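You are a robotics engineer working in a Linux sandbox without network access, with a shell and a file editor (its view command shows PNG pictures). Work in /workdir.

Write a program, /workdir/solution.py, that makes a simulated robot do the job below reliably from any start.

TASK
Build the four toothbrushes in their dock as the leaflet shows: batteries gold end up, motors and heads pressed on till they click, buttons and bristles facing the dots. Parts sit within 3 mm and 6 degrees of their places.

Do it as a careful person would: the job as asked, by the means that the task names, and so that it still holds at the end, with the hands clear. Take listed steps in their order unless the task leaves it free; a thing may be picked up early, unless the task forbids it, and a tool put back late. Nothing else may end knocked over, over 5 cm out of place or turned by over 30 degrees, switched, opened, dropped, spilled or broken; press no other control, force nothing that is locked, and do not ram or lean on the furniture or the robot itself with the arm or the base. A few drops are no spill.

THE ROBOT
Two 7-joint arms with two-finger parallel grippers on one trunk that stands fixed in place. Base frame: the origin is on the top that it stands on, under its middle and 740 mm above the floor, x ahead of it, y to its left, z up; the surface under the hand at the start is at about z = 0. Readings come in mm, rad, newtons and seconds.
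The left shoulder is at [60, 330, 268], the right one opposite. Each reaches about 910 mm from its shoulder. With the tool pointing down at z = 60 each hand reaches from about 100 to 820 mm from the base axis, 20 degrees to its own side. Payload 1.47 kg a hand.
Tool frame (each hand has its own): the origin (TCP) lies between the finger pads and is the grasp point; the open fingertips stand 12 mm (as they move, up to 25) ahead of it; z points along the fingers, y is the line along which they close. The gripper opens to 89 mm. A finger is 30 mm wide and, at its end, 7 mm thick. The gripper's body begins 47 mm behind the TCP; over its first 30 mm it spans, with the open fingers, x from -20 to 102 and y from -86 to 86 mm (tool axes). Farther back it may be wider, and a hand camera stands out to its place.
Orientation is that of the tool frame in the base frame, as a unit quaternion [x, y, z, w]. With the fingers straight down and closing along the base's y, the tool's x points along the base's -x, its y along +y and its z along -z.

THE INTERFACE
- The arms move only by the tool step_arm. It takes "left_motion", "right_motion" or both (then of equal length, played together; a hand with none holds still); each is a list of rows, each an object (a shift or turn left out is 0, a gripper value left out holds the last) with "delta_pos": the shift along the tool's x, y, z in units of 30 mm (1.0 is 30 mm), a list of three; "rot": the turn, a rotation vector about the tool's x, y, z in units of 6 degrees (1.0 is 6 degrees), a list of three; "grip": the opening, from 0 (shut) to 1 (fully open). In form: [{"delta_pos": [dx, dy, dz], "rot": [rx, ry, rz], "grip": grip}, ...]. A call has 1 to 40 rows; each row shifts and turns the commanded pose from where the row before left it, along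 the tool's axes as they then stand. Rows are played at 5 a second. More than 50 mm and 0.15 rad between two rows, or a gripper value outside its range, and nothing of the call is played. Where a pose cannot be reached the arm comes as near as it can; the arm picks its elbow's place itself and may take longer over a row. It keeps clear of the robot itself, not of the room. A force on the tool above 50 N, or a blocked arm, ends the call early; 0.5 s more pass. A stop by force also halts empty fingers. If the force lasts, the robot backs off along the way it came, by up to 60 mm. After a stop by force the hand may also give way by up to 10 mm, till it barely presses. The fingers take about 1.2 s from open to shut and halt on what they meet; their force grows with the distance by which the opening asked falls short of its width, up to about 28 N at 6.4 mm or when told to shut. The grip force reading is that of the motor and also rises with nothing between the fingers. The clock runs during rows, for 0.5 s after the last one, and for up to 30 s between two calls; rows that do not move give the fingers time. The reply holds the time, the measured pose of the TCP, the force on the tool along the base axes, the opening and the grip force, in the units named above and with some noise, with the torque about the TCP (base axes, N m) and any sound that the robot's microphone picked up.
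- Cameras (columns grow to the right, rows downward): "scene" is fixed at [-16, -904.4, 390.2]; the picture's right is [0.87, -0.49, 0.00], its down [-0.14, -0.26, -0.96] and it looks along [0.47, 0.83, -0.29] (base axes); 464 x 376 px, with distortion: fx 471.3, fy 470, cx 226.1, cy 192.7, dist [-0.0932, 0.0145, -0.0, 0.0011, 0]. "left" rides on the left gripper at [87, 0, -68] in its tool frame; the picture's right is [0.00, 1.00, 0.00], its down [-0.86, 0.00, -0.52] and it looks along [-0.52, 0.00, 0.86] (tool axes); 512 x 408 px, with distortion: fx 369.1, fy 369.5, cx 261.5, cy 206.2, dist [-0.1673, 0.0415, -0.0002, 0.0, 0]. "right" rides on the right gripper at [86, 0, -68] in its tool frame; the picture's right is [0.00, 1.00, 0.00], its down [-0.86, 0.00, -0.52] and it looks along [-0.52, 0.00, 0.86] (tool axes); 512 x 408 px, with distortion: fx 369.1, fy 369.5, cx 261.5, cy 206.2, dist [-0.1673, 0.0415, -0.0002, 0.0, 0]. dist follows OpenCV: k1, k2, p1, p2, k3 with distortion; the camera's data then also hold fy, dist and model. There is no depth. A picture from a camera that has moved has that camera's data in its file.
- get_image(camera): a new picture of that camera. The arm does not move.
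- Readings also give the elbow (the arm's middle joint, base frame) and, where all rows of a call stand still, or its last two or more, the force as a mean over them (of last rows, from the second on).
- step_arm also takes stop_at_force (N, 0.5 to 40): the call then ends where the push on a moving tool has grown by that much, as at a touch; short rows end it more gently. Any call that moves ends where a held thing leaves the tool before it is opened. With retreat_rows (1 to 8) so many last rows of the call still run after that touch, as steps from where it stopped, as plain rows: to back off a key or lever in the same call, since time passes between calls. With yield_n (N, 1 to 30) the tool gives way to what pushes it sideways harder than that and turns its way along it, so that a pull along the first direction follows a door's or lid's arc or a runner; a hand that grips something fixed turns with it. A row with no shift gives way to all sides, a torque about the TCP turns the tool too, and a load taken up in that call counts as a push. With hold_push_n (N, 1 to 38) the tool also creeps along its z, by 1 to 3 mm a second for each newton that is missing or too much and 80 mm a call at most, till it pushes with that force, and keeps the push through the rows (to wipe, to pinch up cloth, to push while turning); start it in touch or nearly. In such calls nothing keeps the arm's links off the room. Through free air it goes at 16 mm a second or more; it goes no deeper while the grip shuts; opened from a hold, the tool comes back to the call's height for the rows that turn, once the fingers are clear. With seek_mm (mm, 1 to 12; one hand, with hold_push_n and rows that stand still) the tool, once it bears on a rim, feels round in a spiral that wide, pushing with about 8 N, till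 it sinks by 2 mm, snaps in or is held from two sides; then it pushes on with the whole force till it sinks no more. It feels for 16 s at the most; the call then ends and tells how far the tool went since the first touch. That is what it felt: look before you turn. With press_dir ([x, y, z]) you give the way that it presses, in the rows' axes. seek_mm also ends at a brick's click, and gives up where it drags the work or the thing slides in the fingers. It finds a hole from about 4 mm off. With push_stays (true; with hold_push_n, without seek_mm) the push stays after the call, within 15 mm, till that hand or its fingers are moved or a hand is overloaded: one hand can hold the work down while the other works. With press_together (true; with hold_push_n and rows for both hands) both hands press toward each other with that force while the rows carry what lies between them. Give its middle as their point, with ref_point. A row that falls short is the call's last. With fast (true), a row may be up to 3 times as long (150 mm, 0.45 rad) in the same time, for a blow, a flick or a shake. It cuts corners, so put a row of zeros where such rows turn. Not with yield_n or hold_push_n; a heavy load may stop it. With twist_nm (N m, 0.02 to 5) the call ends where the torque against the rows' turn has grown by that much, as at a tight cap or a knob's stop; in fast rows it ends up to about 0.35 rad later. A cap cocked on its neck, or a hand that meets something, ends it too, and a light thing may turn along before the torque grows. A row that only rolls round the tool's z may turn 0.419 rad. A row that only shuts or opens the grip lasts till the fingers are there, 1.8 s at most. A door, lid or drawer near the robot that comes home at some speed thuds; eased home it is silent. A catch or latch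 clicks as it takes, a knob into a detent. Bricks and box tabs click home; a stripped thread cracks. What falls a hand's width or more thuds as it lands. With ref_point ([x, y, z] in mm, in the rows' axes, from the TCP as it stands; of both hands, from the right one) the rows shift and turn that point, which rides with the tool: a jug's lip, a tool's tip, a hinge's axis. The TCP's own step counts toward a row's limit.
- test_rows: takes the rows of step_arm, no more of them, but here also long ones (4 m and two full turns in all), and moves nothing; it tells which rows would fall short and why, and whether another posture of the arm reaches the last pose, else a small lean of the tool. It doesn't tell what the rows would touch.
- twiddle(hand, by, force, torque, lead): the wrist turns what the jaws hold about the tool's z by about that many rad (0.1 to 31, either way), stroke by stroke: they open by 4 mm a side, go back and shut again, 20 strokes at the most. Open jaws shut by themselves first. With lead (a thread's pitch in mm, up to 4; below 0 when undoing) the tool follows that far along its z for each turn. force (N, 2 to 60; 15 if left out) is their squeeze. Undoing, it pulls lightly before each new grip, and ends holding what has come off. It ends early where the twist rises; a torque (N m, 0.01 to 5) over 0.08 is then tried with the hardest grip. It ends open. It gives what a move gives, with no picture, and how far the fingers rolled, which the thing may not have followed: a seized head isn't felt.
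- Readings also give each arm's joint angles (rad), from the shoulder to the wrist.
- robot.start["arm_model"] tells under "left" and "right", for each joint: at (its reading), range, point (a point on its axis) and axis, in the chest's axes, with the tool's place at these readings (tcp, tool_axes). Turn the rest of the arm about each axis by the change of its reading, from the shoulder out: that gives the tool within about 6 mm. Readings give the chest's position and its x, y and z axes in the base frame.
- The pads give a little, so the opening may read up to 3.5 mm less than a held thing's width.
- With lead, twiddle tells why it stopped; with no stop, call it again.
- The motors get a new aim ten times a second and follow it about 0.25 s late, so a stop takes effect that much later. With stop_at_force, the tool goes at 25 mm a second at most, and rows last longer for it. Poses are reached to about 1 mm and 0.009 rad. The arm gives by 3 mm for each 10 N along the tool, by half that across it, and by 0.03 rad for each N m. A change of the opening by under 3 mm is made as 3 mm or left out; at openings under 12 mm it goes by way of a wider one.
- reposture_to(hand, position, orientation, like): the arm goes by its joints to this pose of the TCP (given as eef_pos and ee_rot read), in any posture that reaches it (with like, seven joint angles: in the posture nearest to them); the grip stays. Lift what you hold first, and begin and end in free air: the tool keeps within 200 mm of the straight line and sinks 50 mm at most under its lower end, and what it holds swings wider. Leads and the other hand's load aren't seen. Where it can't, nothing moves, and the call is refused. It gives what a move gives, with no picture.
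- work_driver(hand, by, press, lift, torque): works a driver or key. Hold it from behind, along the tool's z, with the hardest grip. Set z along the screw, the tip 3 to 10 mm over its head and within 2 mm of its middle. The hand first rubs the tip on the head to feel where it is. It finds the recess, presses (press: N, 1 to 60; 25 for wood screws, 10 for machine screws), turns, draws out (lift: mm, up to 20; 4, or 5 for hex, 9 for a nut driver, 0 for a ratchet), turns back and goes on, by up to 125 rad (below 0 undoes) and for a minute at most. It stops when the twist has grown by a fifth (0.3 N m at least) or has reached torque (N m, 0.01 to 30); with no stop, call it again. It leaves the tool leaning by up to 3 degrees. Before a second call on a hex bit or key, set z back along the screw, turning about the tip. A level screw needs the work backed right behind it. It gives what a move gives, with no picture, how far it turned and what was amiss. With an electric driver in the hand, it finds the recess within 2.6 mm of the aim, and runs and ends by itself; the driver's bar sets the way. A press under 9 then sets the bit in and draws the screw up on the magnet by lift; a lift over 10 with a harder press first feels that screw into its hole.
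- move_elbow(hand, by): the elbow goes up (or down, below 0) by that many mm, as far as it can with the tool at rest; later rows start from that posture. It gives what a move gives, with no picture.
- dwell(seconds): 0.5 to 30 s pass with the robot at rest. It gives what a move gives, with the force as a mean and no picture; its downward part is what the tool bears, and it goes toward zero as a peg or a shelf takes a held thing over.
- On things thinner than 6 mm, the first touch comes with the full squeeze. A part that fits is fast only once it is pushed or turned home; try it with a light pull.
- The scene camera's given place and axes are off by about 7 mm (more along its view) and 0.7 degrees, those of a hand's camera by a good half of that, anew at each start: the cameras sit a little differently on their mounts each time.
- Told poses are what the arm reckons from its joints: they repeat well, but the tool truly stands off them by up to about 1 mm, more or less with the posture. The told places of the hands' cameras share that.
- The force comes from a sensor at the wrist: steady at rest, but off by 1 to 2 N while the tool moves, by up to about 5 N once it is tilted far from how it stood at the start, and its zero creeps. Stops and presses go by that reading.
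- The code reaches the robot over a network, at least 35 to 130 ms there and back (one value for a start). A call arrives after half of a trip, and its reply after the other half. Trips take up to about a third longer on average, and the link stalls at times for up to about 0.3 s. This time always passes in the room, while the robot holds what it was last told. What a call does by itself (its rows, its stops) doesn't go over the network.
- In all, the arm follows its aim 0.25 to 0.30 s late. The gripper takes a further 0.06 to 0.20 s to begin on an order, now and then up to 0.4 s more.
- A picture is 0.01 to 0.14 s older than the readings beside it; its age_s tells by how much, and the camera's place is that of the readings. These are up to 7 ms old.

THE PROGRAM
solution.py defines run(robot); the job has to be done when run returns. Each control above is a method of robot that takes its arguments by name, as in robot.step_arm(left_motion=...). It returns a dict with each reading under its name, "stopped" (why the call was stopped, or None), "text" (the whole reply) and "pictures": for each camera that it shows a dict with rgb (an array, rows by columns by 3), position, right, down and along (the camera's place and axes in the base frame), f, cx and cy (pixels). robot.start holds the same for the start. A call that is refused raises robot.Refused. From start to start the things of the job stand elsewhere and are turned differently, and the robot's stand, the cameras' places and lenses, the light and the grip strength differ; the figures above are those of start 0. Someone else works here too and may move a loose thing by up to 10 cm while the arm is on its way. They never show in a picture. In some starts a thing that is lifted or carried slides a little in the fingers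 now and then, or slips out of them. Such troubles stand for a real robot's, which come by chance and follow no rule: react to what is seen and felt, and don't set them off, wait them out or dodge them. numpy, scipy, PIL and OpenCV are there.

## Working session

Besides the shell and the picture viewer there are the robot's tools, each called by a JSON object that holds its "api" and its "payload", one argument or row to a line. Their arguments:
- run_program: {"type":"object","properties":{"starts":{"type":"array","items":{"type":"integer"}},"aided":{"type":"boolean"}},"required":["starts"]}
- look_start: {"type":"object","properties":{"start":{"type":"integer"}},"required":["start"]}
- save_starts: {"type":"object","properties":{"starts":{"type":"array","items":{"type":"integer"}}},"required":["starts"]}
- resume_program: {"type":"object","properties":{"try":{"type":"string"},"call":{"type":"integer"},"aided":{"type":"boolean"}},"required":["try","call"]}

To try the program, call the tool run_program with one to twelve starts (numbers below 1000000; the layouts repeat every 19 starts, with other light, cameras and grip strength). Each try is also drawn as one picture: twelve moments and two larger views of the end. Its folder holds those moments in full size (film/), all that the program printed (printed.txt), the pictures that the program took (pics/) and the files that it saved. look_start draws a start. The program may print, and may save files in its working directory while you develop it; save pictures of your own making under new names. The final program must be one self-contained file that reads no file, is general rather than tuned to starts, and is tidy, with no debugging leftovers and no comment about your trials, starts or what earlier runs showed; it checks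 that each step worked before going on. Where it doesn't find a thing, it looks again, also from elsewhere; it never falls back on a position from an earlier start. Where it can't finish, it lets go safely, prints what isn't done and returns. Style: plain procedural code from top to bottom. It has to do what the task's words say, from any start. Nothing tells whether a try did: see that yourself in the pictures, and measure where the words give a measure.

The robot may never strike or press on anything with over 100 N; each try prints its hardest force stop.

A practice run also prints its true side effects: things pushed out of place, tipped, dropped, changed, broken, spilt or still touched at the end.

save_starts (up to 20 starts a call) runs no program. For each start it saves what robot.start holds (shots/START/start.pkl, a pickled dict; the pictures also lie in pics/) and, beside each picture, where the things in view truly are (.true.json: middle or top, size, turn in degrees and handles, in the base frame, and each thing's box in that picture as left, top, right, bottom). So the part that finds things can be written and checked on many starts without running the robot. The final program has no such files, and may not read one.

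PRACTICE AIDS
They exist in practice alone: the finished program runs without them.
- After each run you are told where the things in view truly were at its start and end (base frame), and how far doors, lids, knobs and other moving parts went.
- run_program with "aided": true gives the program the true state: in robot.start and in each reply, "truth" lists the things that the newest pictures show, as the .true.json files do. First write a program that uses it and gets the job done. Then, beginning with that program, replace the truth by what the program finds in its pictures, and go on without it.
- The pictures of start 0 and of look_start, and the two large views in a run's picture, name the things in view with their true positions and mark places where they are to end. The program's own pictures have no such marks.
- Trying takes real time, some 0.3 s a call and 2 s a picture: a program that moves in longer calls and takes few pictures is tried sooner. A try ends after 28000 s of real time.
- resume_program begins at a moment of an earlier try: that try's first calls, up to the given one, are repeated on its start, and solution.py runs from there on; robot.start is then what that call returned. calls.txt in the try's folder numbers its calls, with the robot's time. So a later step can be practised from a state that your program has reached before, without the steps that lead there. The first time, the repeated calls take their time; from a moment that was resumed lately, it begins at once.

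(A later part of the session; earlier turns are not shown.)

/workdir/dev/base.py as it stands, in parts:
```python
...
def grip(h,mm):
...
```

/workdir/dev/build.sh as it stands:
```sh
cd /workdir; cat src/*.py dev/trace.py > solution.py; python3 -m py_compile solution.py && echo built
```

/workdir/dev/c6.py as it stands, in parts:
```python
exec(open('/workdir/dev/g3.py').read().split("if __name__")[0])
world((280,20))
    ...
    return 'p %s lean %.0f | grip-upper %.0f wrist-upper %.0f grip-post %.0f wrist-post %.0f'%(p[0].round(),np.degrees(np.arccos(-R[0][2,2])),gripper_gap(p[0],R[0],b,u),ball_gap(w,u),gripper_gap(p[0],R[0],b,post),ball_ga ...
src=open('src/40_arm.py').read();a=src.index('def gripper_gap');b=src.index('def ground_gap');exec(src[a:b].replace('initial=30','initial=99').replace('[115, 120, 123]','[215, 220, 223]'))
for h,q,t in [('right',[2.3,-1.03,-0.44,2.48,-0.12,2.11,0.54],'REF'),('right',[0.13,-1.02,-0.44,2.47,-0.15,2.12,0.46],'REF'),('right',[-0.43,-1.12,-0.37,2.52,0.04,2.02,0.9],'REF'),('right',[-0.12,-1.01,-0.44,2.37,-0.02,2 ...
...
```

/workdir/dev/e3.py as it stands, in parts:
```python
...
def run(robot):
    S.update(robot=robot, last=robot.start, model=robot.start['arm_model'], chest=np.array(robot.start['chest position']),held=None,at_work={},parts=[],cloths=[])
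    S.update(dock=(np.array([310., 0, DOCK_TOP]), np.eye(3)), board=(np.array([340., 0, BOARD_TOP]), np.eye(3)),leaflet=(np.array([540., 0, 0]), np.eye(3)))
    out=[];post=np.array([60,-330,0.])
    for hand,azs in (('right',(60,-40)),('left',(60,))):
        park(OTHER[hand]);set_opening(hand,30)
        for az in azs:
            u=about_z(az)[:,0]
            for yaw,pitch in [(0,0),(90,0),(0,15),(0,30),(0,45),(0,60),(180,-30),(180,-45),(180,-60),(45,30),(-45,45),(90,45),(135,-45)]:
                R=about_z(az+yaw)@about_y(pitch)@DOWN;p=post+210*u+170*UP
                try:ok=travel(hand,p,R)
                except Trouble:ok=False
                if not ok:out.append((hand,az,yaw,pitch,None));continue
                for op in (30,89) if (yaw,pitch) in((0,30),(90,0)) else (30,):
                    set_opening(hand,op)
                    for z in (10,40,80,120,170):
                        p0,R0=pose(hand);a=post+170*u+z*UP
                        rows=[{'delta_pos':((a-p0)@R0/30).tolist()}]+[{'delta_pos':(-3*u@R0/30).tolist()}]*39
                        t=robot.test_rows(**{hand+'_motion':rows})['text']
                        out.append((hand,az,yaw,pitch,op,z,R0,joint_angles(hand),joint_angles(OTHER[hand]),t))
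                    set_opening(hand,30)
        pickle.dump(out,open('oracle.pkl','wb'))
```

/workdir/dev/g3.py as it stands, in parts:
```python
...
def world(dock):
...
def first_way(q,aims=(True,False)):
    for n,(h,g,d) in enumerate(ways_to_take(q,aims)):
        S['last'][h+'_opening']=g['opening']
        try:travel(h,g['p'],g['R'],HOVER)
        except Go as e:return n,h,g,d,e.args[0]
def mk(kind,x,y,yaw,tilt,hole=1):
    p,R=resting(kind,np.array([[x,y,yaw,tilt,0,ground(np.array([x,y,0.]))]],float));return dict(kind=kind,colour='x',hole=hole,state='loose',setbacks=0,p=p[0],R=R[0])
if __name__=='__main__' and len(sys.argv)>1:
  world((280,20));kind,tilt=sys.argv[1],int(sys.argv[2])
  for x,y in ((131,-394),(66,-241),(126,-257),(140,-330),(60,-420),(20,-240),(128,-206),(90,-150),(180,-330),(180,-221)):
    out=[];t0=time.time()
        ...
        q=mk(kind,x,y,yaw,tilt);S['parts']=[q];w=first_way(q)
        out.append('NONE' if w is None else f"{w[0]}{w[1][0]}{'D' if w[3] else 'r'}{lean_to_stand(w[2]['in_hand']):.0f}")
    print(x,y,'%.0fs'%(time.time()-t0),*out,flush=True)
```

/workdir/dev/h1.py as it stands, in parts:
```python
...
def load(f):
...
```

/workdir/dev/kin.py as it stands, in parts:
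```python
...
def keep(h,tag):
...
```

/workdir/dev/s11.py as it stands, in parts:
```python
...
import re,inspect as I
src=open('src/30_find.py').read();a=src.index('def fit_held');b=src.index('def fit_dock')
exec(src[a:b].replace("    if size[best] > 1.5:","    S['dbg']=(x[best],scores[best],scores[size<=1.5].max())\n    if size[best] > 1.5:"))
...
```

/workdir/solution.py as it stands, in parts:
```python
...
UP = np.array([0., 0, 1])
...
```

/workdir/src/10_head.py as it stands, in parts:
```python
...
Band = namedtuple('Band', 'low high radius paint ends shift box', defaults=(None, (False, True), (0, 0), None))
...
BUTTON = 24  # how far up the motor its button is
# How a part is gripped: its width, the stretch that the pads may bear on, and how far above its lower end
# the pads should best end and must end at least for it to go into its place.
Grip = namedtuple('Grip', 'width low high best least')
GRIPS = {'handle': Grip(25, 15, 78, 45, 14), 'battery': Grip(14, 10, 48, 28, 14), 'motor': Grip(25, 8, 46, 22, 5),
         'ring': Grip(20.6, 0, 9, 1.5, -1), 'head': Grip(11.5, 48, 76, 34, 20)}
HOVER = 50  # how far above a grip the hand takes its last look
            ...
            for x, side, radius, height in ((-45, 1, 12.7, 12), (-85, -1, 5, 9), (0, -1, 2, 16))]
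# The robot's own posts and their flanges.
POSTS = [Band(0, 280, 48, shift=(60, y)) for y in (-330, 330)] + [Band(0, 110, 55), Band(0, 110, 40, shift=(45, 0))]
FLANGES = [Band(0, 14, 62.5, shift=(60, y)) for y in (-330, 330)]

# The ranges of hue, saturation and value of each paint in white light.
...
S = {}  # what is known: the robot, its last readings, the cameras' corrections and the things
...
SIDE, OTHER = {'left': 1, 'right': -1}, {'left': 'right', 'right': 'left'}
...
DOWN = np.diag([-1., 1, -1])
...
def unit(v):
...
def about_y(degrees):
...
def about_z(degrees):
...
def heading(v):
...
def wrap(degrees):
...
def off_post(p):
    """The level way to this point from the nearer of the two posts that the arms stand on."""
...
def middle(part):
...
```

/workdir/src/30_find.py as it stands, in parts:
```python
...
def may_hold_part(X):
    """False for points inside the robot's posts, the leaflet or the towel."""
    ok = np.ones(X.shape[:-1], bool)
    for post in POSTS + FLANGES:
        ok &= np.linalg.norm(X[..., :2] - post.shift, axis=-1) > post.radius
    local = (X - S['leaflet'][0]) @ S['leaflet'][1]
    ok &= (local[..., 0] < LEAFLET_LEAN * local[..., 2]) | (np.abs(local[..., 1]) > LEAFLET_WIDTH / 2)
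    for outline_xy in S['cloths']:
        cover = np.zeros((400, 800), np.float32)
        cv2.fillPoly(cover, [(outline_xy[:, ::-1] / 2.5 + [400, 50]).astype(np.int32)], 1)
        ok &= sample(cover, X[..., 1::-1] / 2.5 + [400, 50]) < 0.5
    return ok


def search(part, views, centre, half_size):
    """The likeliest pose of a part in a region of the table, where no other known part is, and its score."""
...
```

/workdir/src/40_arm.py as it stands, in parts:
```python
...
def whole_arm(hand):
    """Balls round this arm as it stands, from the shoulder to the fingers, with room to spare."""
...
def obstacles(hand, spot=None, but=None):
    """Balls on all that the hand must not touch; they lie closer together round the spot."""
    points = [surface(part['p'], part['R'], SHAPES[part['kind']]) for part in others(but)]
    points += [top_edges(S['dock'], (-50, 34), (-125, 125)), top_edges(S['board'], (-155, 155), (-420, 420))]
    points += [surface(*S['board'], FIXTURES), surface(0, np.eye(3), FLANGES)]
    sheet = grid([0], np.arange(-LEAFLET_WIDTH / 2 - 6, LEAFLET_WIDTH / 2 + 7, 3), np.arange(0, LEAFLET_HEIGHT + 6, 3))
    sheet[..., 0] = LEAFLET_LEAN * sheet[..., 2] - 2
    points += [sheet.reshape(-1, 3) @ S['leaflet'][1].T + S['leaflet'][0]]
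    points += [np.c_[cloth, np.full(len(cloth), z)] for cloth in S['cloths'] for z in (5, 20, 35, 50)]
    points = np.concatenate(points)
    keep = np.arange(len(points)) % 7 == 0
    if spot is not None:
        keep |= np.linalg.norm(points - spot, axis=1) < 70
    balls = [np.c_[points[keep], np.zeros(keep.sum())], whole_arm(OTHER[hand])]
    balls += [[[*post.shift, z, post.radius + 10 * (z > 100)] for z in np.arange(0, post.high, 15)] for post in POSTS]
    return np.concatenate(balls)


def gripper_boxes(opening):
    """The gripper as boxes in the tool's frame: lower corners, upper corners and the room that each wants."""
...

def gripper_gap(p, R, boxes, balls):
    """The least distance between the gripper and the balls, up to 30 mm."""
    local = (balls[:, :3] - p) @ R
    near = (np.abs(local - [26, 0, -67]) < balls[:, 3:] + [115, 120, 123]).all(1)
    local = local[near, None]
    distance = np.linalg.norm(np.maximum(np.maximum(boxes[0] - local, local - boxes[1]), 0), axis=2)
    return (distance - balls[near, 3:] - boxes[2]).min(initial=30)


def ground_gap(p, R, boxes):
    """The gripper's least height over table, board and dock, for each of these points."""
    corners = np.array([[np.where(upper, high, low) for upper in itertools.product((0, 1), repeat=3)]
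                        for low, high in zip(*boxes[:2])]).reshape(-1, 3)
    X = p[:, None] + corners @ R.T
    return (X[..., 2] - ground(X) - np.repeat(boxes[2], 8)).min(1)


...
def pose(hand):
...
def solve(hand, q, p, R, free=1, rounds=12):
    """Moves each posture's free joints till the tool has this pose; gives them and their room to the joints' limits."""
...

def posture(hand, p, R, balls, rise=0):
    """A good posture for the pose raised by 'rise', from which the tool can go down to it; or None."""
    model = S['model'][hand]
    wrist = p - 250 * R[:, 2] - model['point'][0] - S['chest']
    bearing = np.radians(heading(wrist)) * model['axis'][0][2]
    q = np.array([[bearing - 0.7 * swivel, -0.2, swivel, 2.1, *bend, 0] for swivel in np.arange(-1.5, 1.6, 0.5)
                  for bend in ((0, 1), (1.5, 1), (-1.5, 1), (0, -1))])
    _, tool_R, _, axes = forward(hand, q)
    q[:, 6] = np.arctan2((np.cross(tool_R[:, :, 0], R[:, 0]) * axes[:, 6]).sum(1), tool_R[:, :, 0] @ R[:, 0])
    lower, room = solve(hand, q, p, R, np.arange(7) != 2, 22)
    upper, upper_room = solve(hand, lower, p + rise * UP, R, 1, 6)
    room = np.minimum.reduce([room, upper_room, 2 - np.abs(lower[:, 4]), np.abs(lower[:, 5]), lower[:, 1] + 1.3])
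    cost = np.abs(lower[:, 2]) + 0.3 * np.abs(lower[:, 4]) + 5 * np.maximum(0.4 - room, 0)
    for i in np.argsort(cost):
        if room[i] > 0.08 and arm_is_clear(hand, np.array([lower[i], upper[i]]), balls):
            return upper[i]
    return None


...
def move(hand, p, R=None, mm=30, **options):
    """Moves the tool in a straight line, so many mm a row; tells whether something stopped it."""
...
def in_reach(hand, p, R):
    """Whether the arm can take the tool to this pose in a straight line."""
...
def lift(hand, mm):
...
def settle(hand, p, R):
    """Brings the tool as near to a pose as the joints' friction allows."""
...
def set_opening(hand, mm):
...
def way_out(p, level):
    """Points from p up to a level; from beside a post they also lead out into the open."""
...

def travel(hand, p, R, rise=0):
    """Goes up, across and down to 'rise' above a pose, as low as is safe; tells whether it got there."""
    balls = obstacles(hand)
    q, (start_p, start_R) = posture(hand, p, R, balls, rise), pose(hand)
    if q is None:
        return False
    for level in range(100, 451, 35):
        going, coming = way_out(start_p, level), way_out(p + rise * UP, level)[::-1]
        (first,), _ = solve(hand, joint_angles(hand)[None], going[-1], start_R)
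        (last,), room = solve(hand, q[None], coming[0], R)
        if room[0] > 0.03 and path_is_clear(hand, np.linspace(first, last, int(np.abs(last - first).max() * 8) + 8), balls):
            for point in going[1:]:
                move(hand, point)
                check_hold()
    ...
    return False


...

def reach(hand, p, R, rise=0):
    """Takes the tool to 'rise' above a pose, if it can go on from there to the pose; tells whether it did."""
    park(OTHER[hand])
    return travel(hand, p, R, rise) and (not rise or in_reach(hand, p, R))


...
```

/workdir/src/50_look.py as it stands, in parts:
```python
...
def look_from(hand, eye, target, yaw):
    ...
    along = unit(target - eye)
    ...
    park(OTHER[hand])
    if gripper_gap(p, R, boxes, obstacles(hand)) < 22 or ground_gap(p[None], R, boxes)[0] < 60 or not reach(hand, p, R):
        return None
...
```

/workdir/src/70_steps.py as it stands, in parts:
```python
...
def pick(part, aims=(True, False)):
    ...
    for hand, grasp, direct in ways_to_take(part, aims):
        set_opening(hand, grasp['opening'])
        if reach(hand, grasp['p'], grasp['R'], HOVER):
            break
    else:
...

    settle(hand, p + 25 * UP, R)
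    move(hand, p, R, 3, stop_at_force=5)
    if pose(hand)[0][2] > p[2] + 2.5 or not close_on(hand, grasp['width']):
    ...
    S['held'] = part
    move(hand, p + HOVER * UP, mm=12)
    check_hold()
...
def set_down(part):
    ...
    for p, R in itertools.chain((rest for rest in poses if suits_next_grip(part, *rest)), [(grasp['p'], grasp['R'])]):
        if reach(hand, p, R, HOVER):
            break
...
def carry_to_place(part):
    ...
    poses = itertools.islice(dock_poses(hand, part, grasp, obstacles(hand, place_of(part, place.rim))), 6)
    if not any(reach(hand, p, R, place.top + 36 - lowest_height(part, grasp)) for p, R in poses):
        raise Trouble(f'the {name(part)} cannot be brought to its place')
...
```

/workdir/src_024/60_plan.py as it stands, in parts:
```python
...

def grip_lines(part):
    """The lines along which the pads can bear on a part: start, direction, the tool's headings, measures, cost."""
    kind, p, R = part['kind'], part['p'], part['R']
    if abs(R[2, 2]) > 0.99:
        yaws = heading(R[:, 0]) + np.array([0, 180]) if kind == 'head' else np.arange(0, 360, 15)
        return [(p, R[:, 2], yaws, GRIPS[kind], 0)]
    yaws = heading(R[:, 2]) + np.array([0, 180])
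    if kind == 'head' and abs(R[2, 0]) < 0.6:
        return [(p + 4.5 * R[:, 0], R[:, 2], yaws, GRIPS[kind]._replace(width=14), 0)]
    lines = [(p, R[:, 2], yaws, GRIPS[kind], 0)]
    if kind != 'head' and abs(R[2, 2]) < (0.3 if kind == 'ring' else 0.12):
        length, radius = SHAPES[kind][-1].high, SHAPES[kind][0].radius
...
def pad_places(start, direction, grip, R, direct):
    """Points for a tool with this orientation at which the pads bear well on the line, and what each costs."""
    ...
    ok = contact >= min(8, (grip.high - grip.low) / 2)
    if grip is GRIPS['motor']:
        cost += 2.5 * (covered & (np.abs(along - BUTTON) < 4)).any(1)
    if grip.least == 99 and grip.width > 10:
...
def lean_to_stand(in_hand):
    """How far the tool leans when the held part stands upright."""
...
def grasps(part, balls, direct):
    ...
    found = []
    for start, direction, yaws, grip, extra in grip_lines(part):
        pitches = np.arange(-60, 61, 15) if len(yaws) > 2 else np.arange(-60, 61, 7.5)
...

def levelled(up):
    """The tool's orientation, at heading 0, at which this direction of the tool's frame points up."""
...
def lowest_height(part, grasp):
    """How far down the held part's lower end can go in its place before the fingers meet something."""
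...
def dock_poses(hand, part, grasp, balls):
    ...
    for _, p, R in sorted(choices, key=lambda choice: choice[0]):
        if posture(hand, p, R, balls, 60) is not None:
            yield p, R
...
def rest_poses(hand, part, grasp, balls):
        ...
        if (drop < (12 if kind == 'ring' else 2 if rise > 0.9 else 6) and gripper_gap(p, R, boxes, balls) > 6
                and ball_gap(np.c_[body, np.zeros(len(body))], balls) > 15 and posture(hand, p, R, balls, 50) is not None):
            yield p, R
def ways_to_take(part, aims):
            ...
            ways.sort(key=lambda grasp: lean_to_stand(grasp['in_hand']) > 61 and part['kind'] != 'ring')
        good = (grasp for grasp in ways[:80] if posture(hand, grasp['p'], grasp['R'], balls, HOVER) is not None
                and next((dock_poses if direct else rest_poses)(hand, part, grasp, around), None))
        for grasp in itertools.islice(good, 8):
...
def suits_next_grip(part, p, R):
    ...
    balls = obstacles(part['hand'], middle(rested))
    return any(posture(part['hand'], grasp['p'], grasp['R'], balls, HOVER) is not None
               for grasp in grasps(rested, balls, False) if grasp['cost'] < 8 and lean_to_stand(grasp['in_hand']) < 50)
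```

```bash
cd /workdir && cat > dev/o1.py <<'E'
exec(open('/workdir/dev/g3.py').read().split("if __name__")[0])
import re
world((280,20))
src=open('src/40_arm.py').read();a=src.index('def gripper_gap');b=src.index('def ground_gap');exec(src[a:b].replace('initial=30','initial=99').replace('[115, 120, 123]','[215, 220, 223]'))
O=pickle.load(open(sorted(glob.glob('runs/*/oracle.pkl'))[-1],'rb'));post=np.array([[60,-330,z,48] for z in range(0,280,5)],float)
line={}
for o in O:
    if o[4] is None:print(o);continue
    h,az,yaw,pitch,op,z,R,q,q2,t=o;m=re.search(r'\(row (\d+): ([^;]*);',t)
    n=int(m[1]) if m else 41;r=170-3*(n-2)
    p=np.array([60,-330,z])+r*about_z(az)[:,0]
    line.setdefault((h,az,yaw,pitch,op),[]).append('%3d(%2.0f)%s'%(r,gripper_gap(p,R,gripper_boxes(op),post),'' if m and ('body' in m[2] or 'other arm' in m[2]) else '?'+(m[2][:25] if m else '')))
for k,v in line.items():print(k,*v)
print(O[3][-1])
E
python3 dev/o1.py
```

```text
('right', 60, 0, 45, None)
('right', -40, 0, 45, None)
('left', 60, 0, 0, None)
('left', 60, 0, 15, None)
('right', 60, 0, 0, 30) 173( 9) 173( 9) 173( 9) 173( 9) 173( 9)
('right', 60, 90, 0, 30) 173(59) 170(56)?joint 2, 4 at its end (1  152(38)?joint 2, 4 at its end (1  128(14) 128(14)
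('right', 60, 90, 0, 89) 173(35) 170(32)?joint 2, 4 at its end (1  152(14)?joint 2, 4 at its end (1  152(14) 140( 2)
('right', 60, 0, 15, 30) 146( 2) 146( 2) 149( 5) 143(-1) 155(11)
('right', 60, 0, 30, 30) 116(-1) 116(-1) 116(-1) 125( 8) 125( 8)
('right', 60, 0, 30, 89) 116(-2) 116(-2) 116(-2) 125( 7) 125( 8)
('right', 60, 0, 60, 30)  65(-9) 104(29) 104(29) 119(43) 125(49)
('right', 60, 180, -30, 30)  77( 6)  95(23) 101(29)  89(17)  89(17)
('right', 60, 180, -45, 30)  71(-2) 101(26) 101(26)  92(18)  53(-19)?
('right', 60, 180, -60, 30)  68(-6) 104(29) 104(29)  92(17)  92(17)
('right', 60, 45, 30, 30) 104( 3) 104( 3) 107( 6) 101( 1)  53(-34)?
('right', 60, -45, 45, 30)  92( 4) 107(18) 107(18)  95( 6)  53(-30)?
('right', 60, 90, 45, 30) 125(14) 125(14) 122(11) 122(11) 125(14)
('right', 60, 135, -45, 30)  92( 9) 107(24) 107(24)  95(12)  53(-30)?
('right', -40, 0, 0, 30) 173( 9) 173( 9) 173( 9) 173( 9) 173( 9)
('right', -40, 90, 0, 30) 173(59) 170(56)?joint 2, 4 at its end (1  152(38)?joint 2, 4 at its end (1  137(23) 128(14)
('right', -40, 90, 0, 89) 173(35) 170(32)?joint 2, 4 at its end (1  158(20) 155(17) 149(11)
('right', -40, 0, 15, 30) 155(11) 155(11) 152( 8) 143(-1) 158(14)
('right', -40, 0, 30, 30) 122( 5) 122( 5) 116(-1) 122( 5) 122( 5)
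('right', -40, 0, 30, 89) 122( 5) 122( 5) 116(-1) 122( 5) 125( 8)
('right', -40, 0, 60, 30)  65(-9) 107(31) 107(31) 119(43)  95(20)
('right', -40, 180, -30, 30)  83(12) 101(29) 104(32)  95(23)  95(23)
('right', -40, 180, -45, 30)  77( 3) 107(32) 107(32)  98(24)  53(-19)?
('right', -40, 180, -60, 30)  71(-3) 107(32) 107(32) 101(26)  95(20)
('right', -40, 45, 30, 30) 107( 6) 107( 6) 110( 8) 104( 3)  53(-34)?
('right', -40, -45, 45, 30)  95( 7) 113(25) 113(25) 107(19)  53(-30)?
('right', -40, 90, 45, 30) 143(31) 143(31) 134(22) 134(22) 128(16)
('right', -40, 135, -45, 30)  89( 6) 113(30) 113(30) 107(24)  53(-30)?
('left', 60, 90, 0, 30) 173(59) 173(59) 173(59) 173(59) 173(59)
('left', 60, 90, 0, 89) 173(35)  53(-50)?  53(-50)?  53(-50)?  53(-50)?
('left', 60, 0, 30, 30) 113(-4) 113(-4) 110(-7) 173(56) 173(56)
('left', 60, 0, 30, 89) 116(-2) 116(-2) 113(-5) 173(55) 173(55)
('left', 60, 0, 45, 30)  83(-3) 101(15) 125(39) 152(66)  53(-26)?
('left', 60, 0, 60, 30)  68(-6) 104(29) 104(29) 122(46) 131(55)
('left', 60, 180, -30, 30)  77( 6)  95(23) 101(29) 125(53) 143(71)
('left', 60, 180, -45, 30)  74( 0) 101(27) 104(29)  92(18)  53(-19)?
('left', 60, 180, -60, 30)  68(-6) 104(29) 104(29)  92(17)  92(17)
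('left', 60, 45, 30, 30) 107( 5) 107( 5) 107( 5) 173(66) 173(66)
('left', 60, -45, 45, 30)  92( 3) 107(18) 125(36) 155(66)  53(-30)?
('left', 60, 90, 45, 30) 125(14) 125(14) 122(11) 149(37) 152(40)
('left', 60, 135, -45, 30)  92( 9) 107(24) 107(24) 107(24)  53(-30)?
right hand would fall short: row 1, 2, 3, 4, 5, 6, 7, 8, 9, 10, 11, 12, 13, 14, 15, 16, 17, 18, 19, 20, 21, 22, 23, 24, 25, 26, 27, 28, 29, 30, 31, 32, 33, 34, 35, 36, 37, 38, 39, 40 (row 1: the arm would meet the robot's body; short by 7.0 mm and 0.0 rad; no clear posture reaches the last pose from here)
```

```bash
cd /workdir && python3 - <<'E'
s=open('dev/e3.py').read()
s=s.replace("(('right',(60,-40)),('left',(60,)))","(('right',(78,0,-42)),)").replace("[(0,0),(90,0),(0,15),(0,30),(0,45),(0,60),(180,-30),(180,-45),(180,-60),(45,30),(-45,45),(90,45),(135,-45)]","[(180,-15),(180,-30),(180,-45),(180,-60),(0,45),(135,-45),(225,-45)]").replace("(10,40,80,120,170)","(6,10,14,18,22,26,30,36,44,60,90,105,120)").replace("post+210*u+170*UP","post+230*u+170*UP").replace("post+170*u+z*UP","post+140*u+z*UP").replace("-3*u@R0","-2*u@R0").replace("(30,89) if (yaw,pitch) in((0,30),(90,0)) else (30,)","(30,)")
open('dev/e3b.py','w').write(s)
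s=open('dev/o1.py').read().replace("170-3*(n-2)","140-2*(n-2)").replace("'%3d(%2.0f)%s'%(r,gripper_gap(p,R,gripper_boxes(op),post),","'%3d%s'%(r,").replace("m[2][:25]","m[2][:5]").replace("print(O[3][-1])","print(O[1][-1][-200:])")
open('dev/o2.py','w').write(s)
E
cat src/[1-8]*.py dev/e3b.py > solution.py
```

```text
(no output)
```

{"api": "run_program", "payload": {
  "starts": [0],
  "aided": true
}}

```text
start 0: the program ran to its end; ended at 70 s after 275 calls; force stops 0; side effects: none; picture: runs/027_start0/film.png
truly, at the start (base frame, mm): blue brush handle middle [473.0, 361.0, 51.0], turned 11.0 degrees; toothbrush battery middle [276.0, 158.0, 37.0], turned -45.0 degrees; yellow name ring middle [234.0, -310.0, 17.0], turned 172.0 degrees; pink brush handle middle [509.0, -49.0, 51.0], turned 148.0 degrees; toothbrush battery middle [313.0, 249.0, 37.0], turned -119.0 degrees; green name ring middle [305.0, -305.0, 17.0], turned 94.0 degrees; orange brush handle middle [368.0, 240.0, 51.0], turned 146.0 degrees; toothbrush battery middle [317.0, 284.0, 37.0], turned -90.0 degrees; purple name ring middle [211.0, -157.0, 17.0], turned 160.0 degrees; teal brush handle middle [353.0, 321.0, 51.0], turned -176.0 degrees; toothbrush battery middle [245.0, 164.0, 37.0], turned 81.0 degrees; red name ring middle [235.0, -234.0, 17.0], turned 25.0 degrees; blue brush motor middle [483.0, -279.0, 25.0], turned 50.0 degrees; blue brush head middle [360.0, -344.0, 50.0], turned -90.0 degrees; pink brush motor middle [434.0, -418.0, 25.0], turned 159.0 degrees; pink brush head middle [360.0, -220.0, 50.0], turned -90.0 degrees
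truly, at the end (base frame, mm): blue brush handle middle [473.0, 361.0, 51.0], turned 11.0 degrees; toothbrush battery middle [276.0, 158.0, 37.0], turned -45.0 degrees; yellow name ring middle [234.0, -310.0, 17.0], turned 172.0 degrees; pink brush handle middle [509.0, -49.0, 51.0], turned 148.0 degrees; toothbrush battery middle [313.0, 249.0, 37.0], turned -119.0 degrees; green name ring middle [305.0, -305.0, 17.0], turned 94.0 degrees; orange brush handle middle [368.0, 240.0, 51.0], turned 146.0 degrees; toothbrush battery middle [317.0, 284.0, 37.0], turned -90.0 degrees; purple name ring middle [211.0, -157.0, 17.0], turned 160.0 degrees; teal brush handle middle [353.0, 321.0, 51.0], turned -176.0 degrees; toothbrush battery middle [245.0, 164.0, 37.0], turned 81.0 degrees; red name ring middle [235.0, -234.0, 17.0], turned 25.0 degrees; blue brush motor middle [483.0, -279.0, 25.0], turned 50.0 degrees; blue brush head middle [360.0, -344.0, 50.0], turned -90.0 degrees; pink brush motor middle [434.0, -418.0, 25.0], turned 159.0 degrees; pink brush head middle [360.0, -220.0, 50.0], turned -90.0 degrees
```

```bash
cd /workdir && echo "z= 6,10,14,18,22,26,30,36,44,60,90,105,120"; python3 dev/o2.py
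```

```text
z= 6,10,14,18,22,26,30,36,44,60,90,105,120
('right', 78, 0, 45, None)
('right', 0, 0, 45, None)
('right', -42, 0, 45, None)
('right', 78, 180, -15, 30) 106 108 108 108 108 106 102  96?joint  94?joint  92  96  98  94
('right', 78, 180, -30, 30)  68  72  76  76  80  82  84  88  92  94  94  92  86
('right', 78, 180, -45, 30)  62?  68  70  74  78  82  86  92  96  96  96  88  88
('right', 78, 180, -60, 30)  62?  62?  66  72  80  86  94  96  96  96  96  88  90
('right', 78, 135, -45, 30)  86  88  90  90  92  94  96 100 102 102 102  96  96
('right', 78, 225, -45, 30) 142 142 142 142 142 142 142 142 142 142 142 142 142
('right', 0, 180, -15, 30) 106 108 108 108 106 106 106 104 102 102 100 100  96
('right', 0, 180, -30, 30)  78  80  86  88  90  94  96  98 104 106 106 104  94
('right', 0, 180, -45, 30)  70  80  82  86  90  94  98 104 108 108 108 100  98
('right', 0, 180, -60, 30)  62?  72  78  84  92  98 106 108 108 108 108  98  98
('right', 0, 135, -45, 30)  92  96  98 100 104 106 110 114 118 118 118 110 106
('right', 0, 225, -45, 30)  92  96  98 100 102 106 108 114 116 116 116 110 106
('right', -42, 180, -15, 30) 106 106 108 106?joint 106 106 106 106 102 102  98 100  96
('right', -42, 180, -30, 30)  76  78  84  84  88  90  92  96 100 102 102 102  94
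('right', -42, 180, -45, 30)  70  78  80  84  88  92  96 102 106 106 106  98  98
('right', -42, 180, -60, 30)  62?  70  76  82  88  96 102 106 106 106 106  98  98
('right', -42, 135, -45, 30)  82  86  90  94  98 102 104 110 112 112 112 106 106
('right', -42, 225, -45, 30)  92  94  96  96 100 102 104 108 110 110 110 106 104
 22, 23, 24, 25, 26, 27, 28, 29, 30, 31, 32, 33, 34, 35, 36, 37, 38, 39, 40 (row 18: the arm would meet the robot's body; short by 4.0 mm and 0.0 rad; no clear posture reaches the last pose from here)
```

```bash
cd /workdir && export OMP_NUM_THREADS=1 OPENBLAS_NUM_THREADS=1 && python3 - <<'E'
def edit(f,*pairs):
    s=open(f).read()
    for a,b in zip(pairs[::2],pairs[1::2]):
        assert a in s,(f,a)
        s=s.replace(a,b)
    open(f,'w').write(s)
edit('src/10_head.py',
'''# The robot's own posts and their flanges.
POSTS = [Band(0, 280, 48, shift=(60, y)) for y in (-330, 330)] + [Band(0, 110, 55), Band(0, 110, 40, shift=(45, 0))]
FLANGES = [Band(0, 14, 62.5, shift=(60, y)) for y in (-330, 330)]
''','''# The robot's own body: the flanges of the two posts that the arms stand on, the foot between them,
# and balls (x, y, z, radius) for the room round the posts that the robot keeps its hands out of.
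FLANGES = [Band(0, 14, 62.5, shift=(60, y)) for y in (-330, 330)]
FOOT = [Band(0, 110, 55), Band(0, 110, 40, shift=(45, 0))]
POSTS = [[72, y, z, 81 if z < 80 else 72] for y in (-330, 330) for z in range(72, 270, 15)]
''')
edit('src/30_find.py',"for post in POSTS + FLANGES:\n        ok &= np.linalg.norm(X[..., :2] - post.shift, axis=-1) > post.radius","for band in FLANGES + FOOT:\n        ok &= np.linalg.norm(X[..., :2] - band.shift, axis=-1) > band.radius",
"inside the robot's posts,","inside the robot,")
edit('src/40_arm.py',
'''    balls = [np.c_[points[keep], np.zeros(keep.sum())], whole_arm(OTHER[hand])]
    balls += [[[*post.shift, z, post.radius + 10 * (z > 100)] for z in np.arange(0, post.high, 15)] for post in POSTS]
    return np.concatenate(balls)
''','''    foot = [[*band.shift, z, band.radius] for band in FOOT for z in range(0, band.high, 15)]
    return np.concatenate([np.c_[points[keep], np.zeros(keep.sum())], whole_arm(OTHER[hand]), foot, POSTS])
''',
'''def posture(hand, p, R, balls, rise=0):
    """A good posture for the pose raised by 'rise', from which the tool can go down to it; or None."""''',
'''def posture(hand, p, R, balls, back=0):
    """A good posture for the pose shifted by 'back', from which the tool can go on to the pose; or None."""''',
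"solve(hand, lower, p + rise * UP, R, 1, 6)","solve(hand, lower, p + back, R, 1, 6)",
'''def travel(hand, p, R, rise=0):
    """Goes up, across and down to 'rise' above a pose, as low as is safe; tells whether it got there."""''',
'''def travel(hand, p, R, back=0):
    """Goes up, across and down to a pose shifted by 'back', as low as is safe; tells whether it got there."""''',
"posture(hand, p, R, balls, rise), pose(hand)","posture(hand, p, R, balls, back), pose(hand)",
"way_out(p + rise * UP, level)","way_out(p + back, level)",
'''def reach(hand, p, R, rise=0):
    """Takes the tool to 'rise' above a pose, if it can go on from there to the pose; tells whether it did."""''',
'''def reach(hand, p, R, back):
    """Takes the tool to a pose shifted by 'back', and tells whether it can go on from there to the pose."""''',
"return travel(hand, p, R, rise) and (not rise or in_reach(hand, p, R))","return travel(hand, p, R, back) and in_reach(hand, p, R)")
edit('src/50_look.py',"or not reach(hand, p, R):","or not travel(hand, p, R):")
edit('src/60_plan.py',
"posture(hand, p, R, balls, 60)","posture(hand, p, R, balls, 60 * UP)",
"posture(hand, p, R, balls, 50)","posture(hand, p, R, balls, HOVER * UP)",
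'''def levelled(up):''','''def can_take(hand, grasp, balls):
    """Whether this hand can come in to a grip: from above or, beside a post, from as steeply as that allows."""
    p, R, boxes = grasp['p'], grasp['R'], gripper_boxes(grasp['opening'])
    for slant in (0, 0.35, 0.7, 1) if np.linalg.norm(off_post(p)) < 135 else [0]:
        grasp['back'] = HOVER * unit((1 - slant) * UP - slant * R[:, 2])
        if all(gripper_gap(p + share * grasp['back'], R, boxes, balls) > 0 for share in (0.3, 0.6, 1)):
            return posture(hand, p, R, balls, grasp['back']) is not None
    return False


def levelled(up):''',
"if posture(hand, grasp['p'], grasp['R'], balls, HOVER) is not None\n","if can_take(hand, grasp, balls)\n",
"any(posture(part['hand'], grasp['p'], grasp['R'], balls, HOVER) is not None\n","any(can_take(part['hand'], grasp, balls)\n")
edit('src/70_steps.py',
"if reach(hand, grasp['p'], grasp['R'], HOVER):","if reach(hand, grasp['p'], grasp['R'], grasp['back']):",
"    settle(hand, p + 25 * UP, R)\n","    settle(hand, p + grasp['back'] / 2, R)\n",
"""        set_opening(hand, grasp['opening'])
        lift(hand, HOVER)
""","""        set_opening(hand, grasp['opening'])
        move(hand, p + grasp['back'])
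""",
"move(hand, p + HOVER * UP, mm=12)","move(hand, p + grasp['back'], mm=12)",
"        if reach(hand, p, R, HOVER):","        if reach(hand, p, R, HOVER * UP):",
"reach(hand, p, R, place.top + 36 - lowest_height(part, grasp))","reach(hand, p, R, (place.top + 36 - lowest_height(part, grasp)) * UP)")
edit('dev/g3.py',"travel(h,g['p'],g['R'],HOVER)","travel(h,g['p'],g['R'],g['back'])","for x,y in ((131,-394),","for x,y in ((81,-257),(131,-394),",
"{lean_to_stand(w[2]['in_hand']):.0f}","{lean_to_stand(w[2]['in_hand']):.0f}/{np.degrees(np.arccos(-w[2]['R'][2,2])):.0f}/{np.degrees(np.arccos(w[2]['back'][2]/50)):.0f}")
E
grep -n "HOVER" src/*.py | cut -c1-140; timeout 400 python3 dev/g3.py ring 0
```

```text
src/10_head.py:42:HOVER = 50  # how far above a grip the hand takes its last look
src/60_plan.py:87:        grasp['back'] = HOVER * unit((1 - slant) * UP - slant * R[:, 2])
src/60_plan.py:157:                and ball_gap(np.c_[body, np.zeros(len(body))], balls) > 15 and posture(hand, p, R, balls, HOVER * UP) is 
src/70_steps.py:65:        if reach(hand, p, R, HOVER * UP):
src/70_steps.py:199:        if reach(hand, p, R, HOVER * UP):
src/70_steps.py:237:    lift(hand, HOVER)
src/70_steps.py:249:    lift(hand, HOVER)
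81 -257 10s NONE
131 -394 1s 0rD30/30/30
66 -241 1s 0rD30/30/21
126 -257 1s 0rD30/30/21
140 -330 8s NONE
60 -420 1s 0rD30/30/21
20 -240 1s 0rD30/30/10
128 -206 1s 0rD30/30/0
90 -150 1s 0rD15/15/0
180 -330 1s 0rD30/30/0
180 -221 1s 0rD15/15/0
```

```bash
cd /workdir && export OMP_NUM_THREADS=1 OPENBLAS_NUM_THREADS=1 && cat > dev/g4.py <<'E'
exec(open('/workdir/dev/g3.py').read().split("if __name__")[0])
world((280,20));q=mk('ring',80.6,-257.6,0,0);S['parts']=[q];balls=obstacles('right',middle(q))
az=heading(off_post(q['p']));P=np.array(POSTS,float);rest=balls[:-len(P)]
out=[]
for yaw,pitch in itertools.product(range(0,360,15),range(-60,61,15)):
    R=about_z(yaw)@about_y(pitch)@DOWN;pts,c=pad_places(q['p'],UP,GRIPS['ring'],R,False);b=gripper_boxes(29.6)
    ok=np.flatnonzero(ground_gap(pts,R,b)>1.2)
    if not len(ok):continue
    g=np.array([[gripper_gap(pts[i],R,b,P),gripper_gap(pts[i],R,b,rest)] for i in ok]);i=g.min(1).argmax()
    out.append((g[i].min(),wrap(yaw-az),pitch,g[i],np.linalg.norm(off_post(pts[ok[i]])),pts[ok[i]][2],c[ok[i]],len(ok)))
for o in sorted(out,key=lambda o:-o[0])[:12]:print('%.1f yaw %.0f pitch %d gaps %s r %.1f z %.1f cost %.1f n %d'%o)
E
python3 dev/g4.py; timeout 300 python3 dev/g3.py battery 90
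```

```text
-7.4 yaw 16 pitch 60 gaps [-7.42  3.12] r 89.6 z 26.9 cost 2.7 n 6
-7.7 yaw 1 pitch 60 gaps [-7.75  4.51] r 90.0 z 26.9 cost 2.7 n 6
-9.3 yaw -164 pitch -30 gaps [-9.28  0.  ] r 78.5 z 30.3 cost 2.4 n 6
-9.6 yaw -179 pitch -30 gaps [-9.62  0.  ] r 78.6 z 30.3 cost 2.4 n 6
-11.2 yaw 31 pitch 60 gaps [-11.16   0.  ] r 88.3 z 26.9 cost 2.7 n 6
-11.6 yaw -14 pitch 60 gaps [-11.55   3.64] r 89.7 z 26.9 cost 2.7 n 6
-13.4 yaw -149 pitch -30 gaps [-13.41   0.  ] r 78.2 z 30.3 cost 2.4 n 6
-13.9 yaw 166 pitch -30 gaps [-13.87   0.  ] r 78.5 z 30.3 cost 2.4 n 6
-14.5 yaw 46 pitch 60 gaps [-14.54   0.  ] r 86.2 z 26.9 cost 2.7 n 6
-14.8 yaw -29 pitch 60 gaps [-14.79   0.  ] r 88.5 z 26.9 cost 2.7 n 6
-16.2 yaw 61 pitch 60 gaps [-16.21   0.  ] r 83.5 z 26.9 cost 2.7 n 6
-16.3 yaw -44 pitch 60 gaps [-16.27   0.  ] r 86.5 z 26.9 cost 2.7 n 6
81 -257 21s NONE NONE 0rr52/38/26 NONE NONE NONE NONE NONE
131 -394 15s NONE NONE 0rr128/38/26 0rr120/30/21 NONE NONE 0rr52/38/26 0rr60/30/21
66 -241 10s 0rr90/30/10 0lD37/52/18 0lD45/45/0 1lD38/52/18 0rr90/30/10 NONE 0rr120/30/10 0rr150/60/20
126 -257 14s 0lr37/52/37 0rr60/30/21 0rr60/30/21 NONE NONE 0rr120/30/10 0rr120/30/21 NONE
140 -330 18s NONE NONE NONE NONE NONE NONE NONE NONE
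60 -420 10s 0rr90/30/10 0rr128/38/26 0rr120/30/10 NONE 0rr90/30/10 0rD30/60/20 0rD30/60/0 0rD30/60/20
20 -240 10s 0rr90/30/10 0rr90/30/0 0rr60/30/10 0rD30/60/0 0rD30/60/0 0rr90/30/0 0rr120/30/0 0rr120/30/0
128 -206 10s 0rr60/30/0 0rr68/23/0 0rr60/30/0 0rD60/30/0 0rr120/30/0 0rr112/23/0 0rr112/23/0 0rr128/38/0
90 -150 8s 0rD37/52/0 0rD37/52/0 0rr82/8/0 0rr75/15/0 0rD37/52/0 0rr105/15/0 0rr105/15/0 0rr105/15/0
180 -330 8s 0rD30/60/0 0rD30/60/0 0rr90/23/0 0rr120/30/0 0rr112/23/0 0rr120/30/0 0rr90/23/0 0rD30/60/0
180 -221 7s 0rD37/52/0 0rD60/30/0 0rr60/30/0 0rr52/38/0 0rr112/23/0 0rr105/15/0 0rr105/15/0 0rD60/30/0
```

```bash
cd /workdir && export OMP_NUM_THREADS=1 OPENBLAS_NUM_THREADS=1 && cat > dev/ed.py <<'E'
def edit(f,*pairs):
    f='/workdir/'+f;s=open(f).read()
    for a,b in zip(pairs[::2],pairs[1::2]):
        assert a in s,(f,a)
        s=s.replace(a,b)
    open(f,'w').write(s)
E
python3 - <<'E'
exec(open('dev/ed.py').read())
edit('src/10_head.py','''POSTS = [[72, y, z, 81 if z < 80 else 72] for y in (-330, 330) for z in range(72, 270, 15)]
''','''POSTS = [[60, y, z, 48] if z < 100 else [66, y, z, 62] for y in (-330, 330) for z in range(0, 280, 15)]
POSTS += [[72 + 48 * np.cos(angle), y + 48 * np.sin(angle), z, 20]
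          for y in (-330, 330) for z in (45, 60, 75, 90) for angle in np.radians(range(0, 360, 15))]
''')
edit('src/60_plan.py','''def grip_lines(part):''','''def grip_lines(part, direct):''',
'''    kind, p, R = part['kind'], part['p'], part['R']
    if abs(R[2, 2]) > 0.99:
        yaws = heading(R[:, 0]) + np.array([0, 180]) if kind == 'head' else np.arange(0, 360, 15)
        return [(p, R[:, 2], yaws, GRIPS[kind], 0)]
''','''    kind, p, R = part['kind'], part['p'], part['R']
    cornered = not direct and np.linalg.norm(off_post(middle(part))) < 125  # then any hold will do to draw it out
    if abs(R[2, 2]) > 0.99:
        yaws = heading(R[:, 0]) + np.array([0, 180]) if kind == 'head' else np.arange(0, 360, 15)
        return [(p + aside * unit(off_post(p)), R[:, 2], yaws, GRIPS[kind], aside) for aside in ([0, 3] if cornered else [0])]
''',
"    lines = [(p, R[:, 2], yaws, GRIPS[kind], 0)]\n","    lines = [(p, R[:, 2], yaws, GRIPS[kind]._replace(low=0) if cornered else GRIPS[kind], 0)]\n",
"in grip_lines(part):","in grip_lines(part, direct):",
"if grip is GRIPS['motor']:","if grip.best == GRIPS['motor'].best:")
E
python3 dev/g4.py | head -4; timeout 300 python3 dev/g3.py ring 0 & timeout 300 python3 dev/g3.py battery 90 > /tmp/b.txt; wait; cat /tmp/b.txt
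```

```text
1.2 yaw 16 pitch 60 gaps [1.15 3.12] r 89.6 z 26.9 cost 2.7 n 6
0.6 yaw 1 pitch 60 gaps [0.62 4.51] r 90.0 z 26.9 cost 2.7 n 6
-1.3 yaw 31 pitch 60 gaps [-1.32  0.  ] r 88.3 z 26.9 cost 2.7 n 6
-1.6 yaw -14 pitch 60 gaps [-1.61  3.64] r 89.7 z 26.9 cost 2.7 n 6
81 -257 7s 0rr60/60/20
131 -394 1s 0rD30/30/21
66 -241 1s 0rD30/30/0
126 -257 1s 0rD30/30/10
140 -330 9s NONE
60 -420 1s 0rD30/30/0
20 -240 1s 0rD30/30/0
128 -206 1s 0rD30/30/0
90 -150 1s 0rD15/15/0
180 -330 1s 0rD30/30/0
180 -221 1s 0rD15/15/0
81 -257 14s NONE 0lD37/52/18 0rr52/38/0 NONE NONE 0rr120/30/10 0rr128/38/0 NONE
131 -394 14s 0rr60/30/10 NONE 0rr120/30/10 0rr120/30/10 0rr120/30/10 NONE 0rr60/30/10 0rr60/30/10
66 -241 9s 0rr90/30/0 0rD30/60/0 0lD45/45/0 0rD45/45/0 0rr90/30/0 0rr120/30/0 0rr120/30/0 0rr120/30/0
126 -257 15s 0rr60/30/0 0rr60/30/10 0rr60/30/0 NONE 0rr120/30/0 0rr120/30/10 0rr120/30/0 NONE
140 -330 19s NONE NONE NONE NONE NONE NONE NONE NONE
60 -420 8s 0rr90/30/0 0rr120/30/0 0rr120/30/0 0rr120/30/0 0rr90/30/0 0rD45/45/0 0rD30/60/0 0rD30/60/0
20 -240 7s 0rr128/38/0 0rD45/45/0 0rD52/38/0 0rD30/60/0 0rD30/60/0 0rr90/30/0 0rr120/30/0 0rr120/30/0
128 -206 10s 0rr60/30/0 0rr68/23/0 0rr60/30/0 0rD60/30/0 0rr112/23/0 0rr112/23/0 0rr112/23/0 0rr128/38/0
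90 -150 8s 0rD37/52/0 0rD37/52/0 0rr82/8/0 0rr75/15/0 0rD37/52/0 0rr105/15/0 0rr97/8/0 2rr37/52/0
180 -330 9s 0rD52/38/0 0rD52/38/0 0rr90/23/0 0rr120/30/0 0rr112/23/0 0rr120/30/0 0rr90/23/0 0rD52/38/0
180 -221 9s 0rD37/52/0 0rD60/30/0 0rr60/30/0 0rr38/52/0 0rr112/23/0 0rr105/15/0 0rr105/15/0 0rD60/30/0
```

```bash
cd /workdir && python3 - <<'E'
exec(open('dev/ed.py').read())
edit('src/10_head.py',"""# the pads should best end and must end at least for it to go into its place.
Grip = namedtuple('Grip', 'width low high best least')""","""# the pads should best end and must end at least for it to go into its place; and where its button is.
Grip = namedtuple('Grip', 'width low high best least button', defaults=[None])""",
"Grip(25, 8, 46, 22, 5)","Grip(25, 8, 46, 22, 5, BUTTON)")
edit('src/60_plan.py',"if grip.best == GRIPS['motor'].best:","if grip.button:","np.abs(along - BUTTON)","np.abs(along - grip.button)")
E
python3 dev/mkres.py "024_start94:155:green ring,battery" "024_start81:167:yellow ring" "024_start86:171:green ring"
```

```text
built
024_start94 call 1102
024_start81 call 1107
024_start86 call 1081
```

{"api": "resume_program", "payload": {
  "try": "024_start94",
  "call": 1102,
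  "aided": true
}}

```text
start 94: the program ran to its end; ended at 2160 s after 238 calls; force stops 0; side effects: none; picture: runs/028_start94/film.png
truly, at the start (base frame, mm): blue brush handle middle [297.0, 353.0, 51.0], turned -24.0 degrees; toothbrush battery middle [247.0, 216.0, 37.0], turned -32.0 degrees; yellow name ring middle [259.0, -390.0, 17.0], turned -118.0 degrees; pink brush handle middle [377.0, 44.0, 51.0], turned -73.0 degrees; orange brush handle middle [388.0, 492.0, 12.0], turned 176.0 degrees; purple name ring middle [258.0, -222.0, 17.0], turned -94.0 degrees; teal brush handle middle [409.0, 250.0, 51.0], turned 104.0 degrees; toothbrush battery middle [267.0, 396.0, 37.0], turned -90.0 degrees; blue brush motor middle [495.0, -213.0, 13.0], turned 15.0 degrees; blue brush head middle [310.0, -294.0, 50.0], turned -90.0 degrees; pink brush motor middle [456.0, -360.0, 24.0], turned 168.0 degrees; pink brush head middle [310.0, -170.0, 50.0], turned -90.0 degrees; orange brush motor middle [469.0, -158.0, 24.0], turned 150.0 degrees; orange brush head middle [310.0, -356.0, 50.0], turned -90.0 degrees; teal brush motor middle [357.0, -389.0, 24.0], turned 178.0 degrees; teal brush head middle [310.0, -232.0, 50.0], turned -90.0 degrees
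truly, at the end (base frame, mm): blue brush handle middle [280.0, 111.0, 59.0], turned -27.0 degrees; yellow name ring middle [280.0, 110.0, 149.0], turned -118.0 degrees; pink brush handle middle [280.0, 50.0, 59.0], turned -75.0 degrees; green name ring middle [81.0, -256.0, 5.0], turned 146.0 degrees; orange brush handle middle [279.0, -9.0, 59.0], turned 80.0 degrees; purple name ring middle [258.0, -222.0, 17.0], turned -94.0 degrees; teal brush handle middle [280.0, -70.0, 59.0], turned 103.0 degrees; blue brush motor middle [280.0, 111.0, 135.0], turned -89.0 degrees; blue brush head middle [310.0, -294.0, 50.0], turned -90.0 degrees; pink brush motor middle [280.0, 50.0, 135.0], turned -89.0 degrees; pink brush head middle [310.0, -170.0, 50.0], turned -90.0 degrees; orange brush motor middle [469.0, -158.0, 24.0], turned 150.0 degrees; orange brush head middle [310.0, -356.0, 50.0], turned -90.0 degrees; teal brush motor middle [280.0, -70.0, 135.0], turned -88.0 degrees; teal brush head middle [310.0, -232.0, 50.0], turned -90.0 degrees
Setback: the fingers missed the gold battery
Setback: there is no way to grip the gold battery
Setback: the fingers missed the green ring
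Setback: the fingers missed the green ring
Not done: yellow ring of brush 1, blue head of brush 1, green ring of brush 2, pink head of brush 2, gold battery of brush 3, orange motor of brush 3, purple ring of brush 3, orange head of brush 3, red ring of brush 4, teal head of brush 4
```

```bash
cd /workdir; ls runs | tail -1; cut -c1-230 runs/$(ls runs | tail -1)/log.txt | head -70
```

```text
028_start94
[0|0] > install gold battery
[0|0]  > inspect gold battery
[29|3]   refine gold battery (view,view,view) -> None score 0.44 mid [124.8 255.9   7.1] tilt 90 head 178 T[ 2.   1.1 -0.1] tilt 90 yaw 88.0
[39|3]   TEST left hand would fall short: row 3 (row 3: the arm would meet the robot's body; short by 25.0 mm and 0.0 rad; no clear posture reaches the last pose from here; it does with the tool turned by [-0.017, -0.262, 0.0] rad
[49|4]   refine gold battery (view) 1 -> None score 0.44 mid [124.7 256.6   7.1] tilt 90 head 178 T[ 2.   0.4 -0.1] tilt 90 yaw 88.0
[49|4]   shows gold battery (view) -> 0.19 
[54|4]   TROUBLE pick the fingers missed the gold battery
[54|4]  TROUBLE install the fingers missed the gold battery
[54|4] > recover gold battery
[54|4] > install gold battery
[54|4]  > inspect gold battery
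[83|7]   refine gold battery (view,view,view) -> None score 0.43 mid [124.6 256.    6.7] tilt 90 head 178 T[2.2 1.  0.3] tilt 90 yaw 88.0
[93|7]   TEST left hand would fall short: row 3 (row 3: the arm would meet the robot's body; short by 22.0 mm and 0.0 rad; no clear posture reaches the last pose from here; it does with the tool turned by [-0.017, -0.262, 0.0] rad
[101|7]   TEST left hand would fall short: row 2 (row 2: the arm would meet the robot's body; short by 20.0 mm and 0.0 rad; another posture of the arm reaches the last pose)
[111|7]   TEST left hand would fall short: row 2 (row 2: the arm would meet the robot's body; short by 19.0 mm and 0.0 rad; no clear posture reaches the last pose from here; it does with the tool turned by [-0.122, 0.0, 0.227] rad
[120|7]   TEST right hand would fall short: row 2, 3 (row 2: the arm would meet the other arm; short by 12.0 mm and 0.0 rad; no clear posture reaches the last pose from here; it does with the tool turned by [0.017, 0.524, 0.0] rad
[122|7]   TEST right hand would fall short: row 3 (row 3: the arm would meet the other arm; short by 25.0 mm and 0.0 rad; no clear posture reaches the last pose from here; it does with the tool turned by [0.017, 0.262, 0.0] rad ab
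[124|7]   TEST right hand would fall short: row 2, 3 (row 2: the arm would meet the other arm; short by 10.0 mm and 0.0 rad; no clear posture reaches the last pose from here; it does with the tool turned by [0.017, 0.524, 0.0] rad
[127|7]   TEST right hand would fall short: row 2, 3 (row 2: the arm would meet the other arm; short by 5.0 mm and 0.0 rad; no clear posture reaches the last pose from here; it does with the tool turned by [0.017, 0.262, 0.0] rad 
[133|7]   TEST right hand would fall short: row 2 (row 2: the arm would meet the robot's body; short by 18.0 mm and 0.0 rad; no clear posture reaches the last pose from here; it does with the tool turned by [-0.017, -0.262, 0.0] r
[133|7]   TROUBLE pick there is no way to grip the gold battery
[133|7]  TROUBLE install there is no way to grip the gold battery
[133|7] > recover gold battery
[133|7] > install green ring
[133|7]  > inspect green ring
[154|10]   refine green ring (view,view,view) -> None score 0.69 mid [  80.5 -257.6    4.5] tilt 0 head 0 T[0.5 1.6 0.5] tilt 0 yaw 146.0
[170|11]   refine green ring (view) 1 -> None score 0.69 mid [  81.1 -257.     4.5] tilt 0 head 0 T[-0.1  1.   0.5] tilt 0 yaw 146.0
[170|11]   shows green ring (view) -> 0.52 
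[173|11]   TROUBLE pick the fingers missed the green ring
[173|11]  TROUBLE install the fingers missed the green ring
[173|11] > recover green ring
[173|11] > install green ring
[173|11]  > inspect green ring
[194|14]   refine green ring (view,view,view) -> None score 0.70 mid [  80.6 -257.5    4.5] tilt 0 head 0 T[0.4 1.5 0.5] tilt 0 yaw 146.0
[208|14]   TEST right hand would fall short: row 2 (row 2: the arm would meet the robot's body; short by 11.0 mm and 0.0 rad; another posture of the arm reaches the last pose)
[226|15]   refine green ring (view) 1 -> None score 0.70 mid [  80.9 -256.8    4.5] tilt 0 head 0 T[0.1 0.8 0.5] tilt 0 yaw 146.0
[226|15]   shows green ring (view) -> 0.47 
[233|15]   TROUBLE pick the fingers missed the green ring
[233|15]  TROUBLE install the fingers missed the green ring
[233|15] > recover green ring
[238|15] END real 223 cpu 30 sim 2160
```

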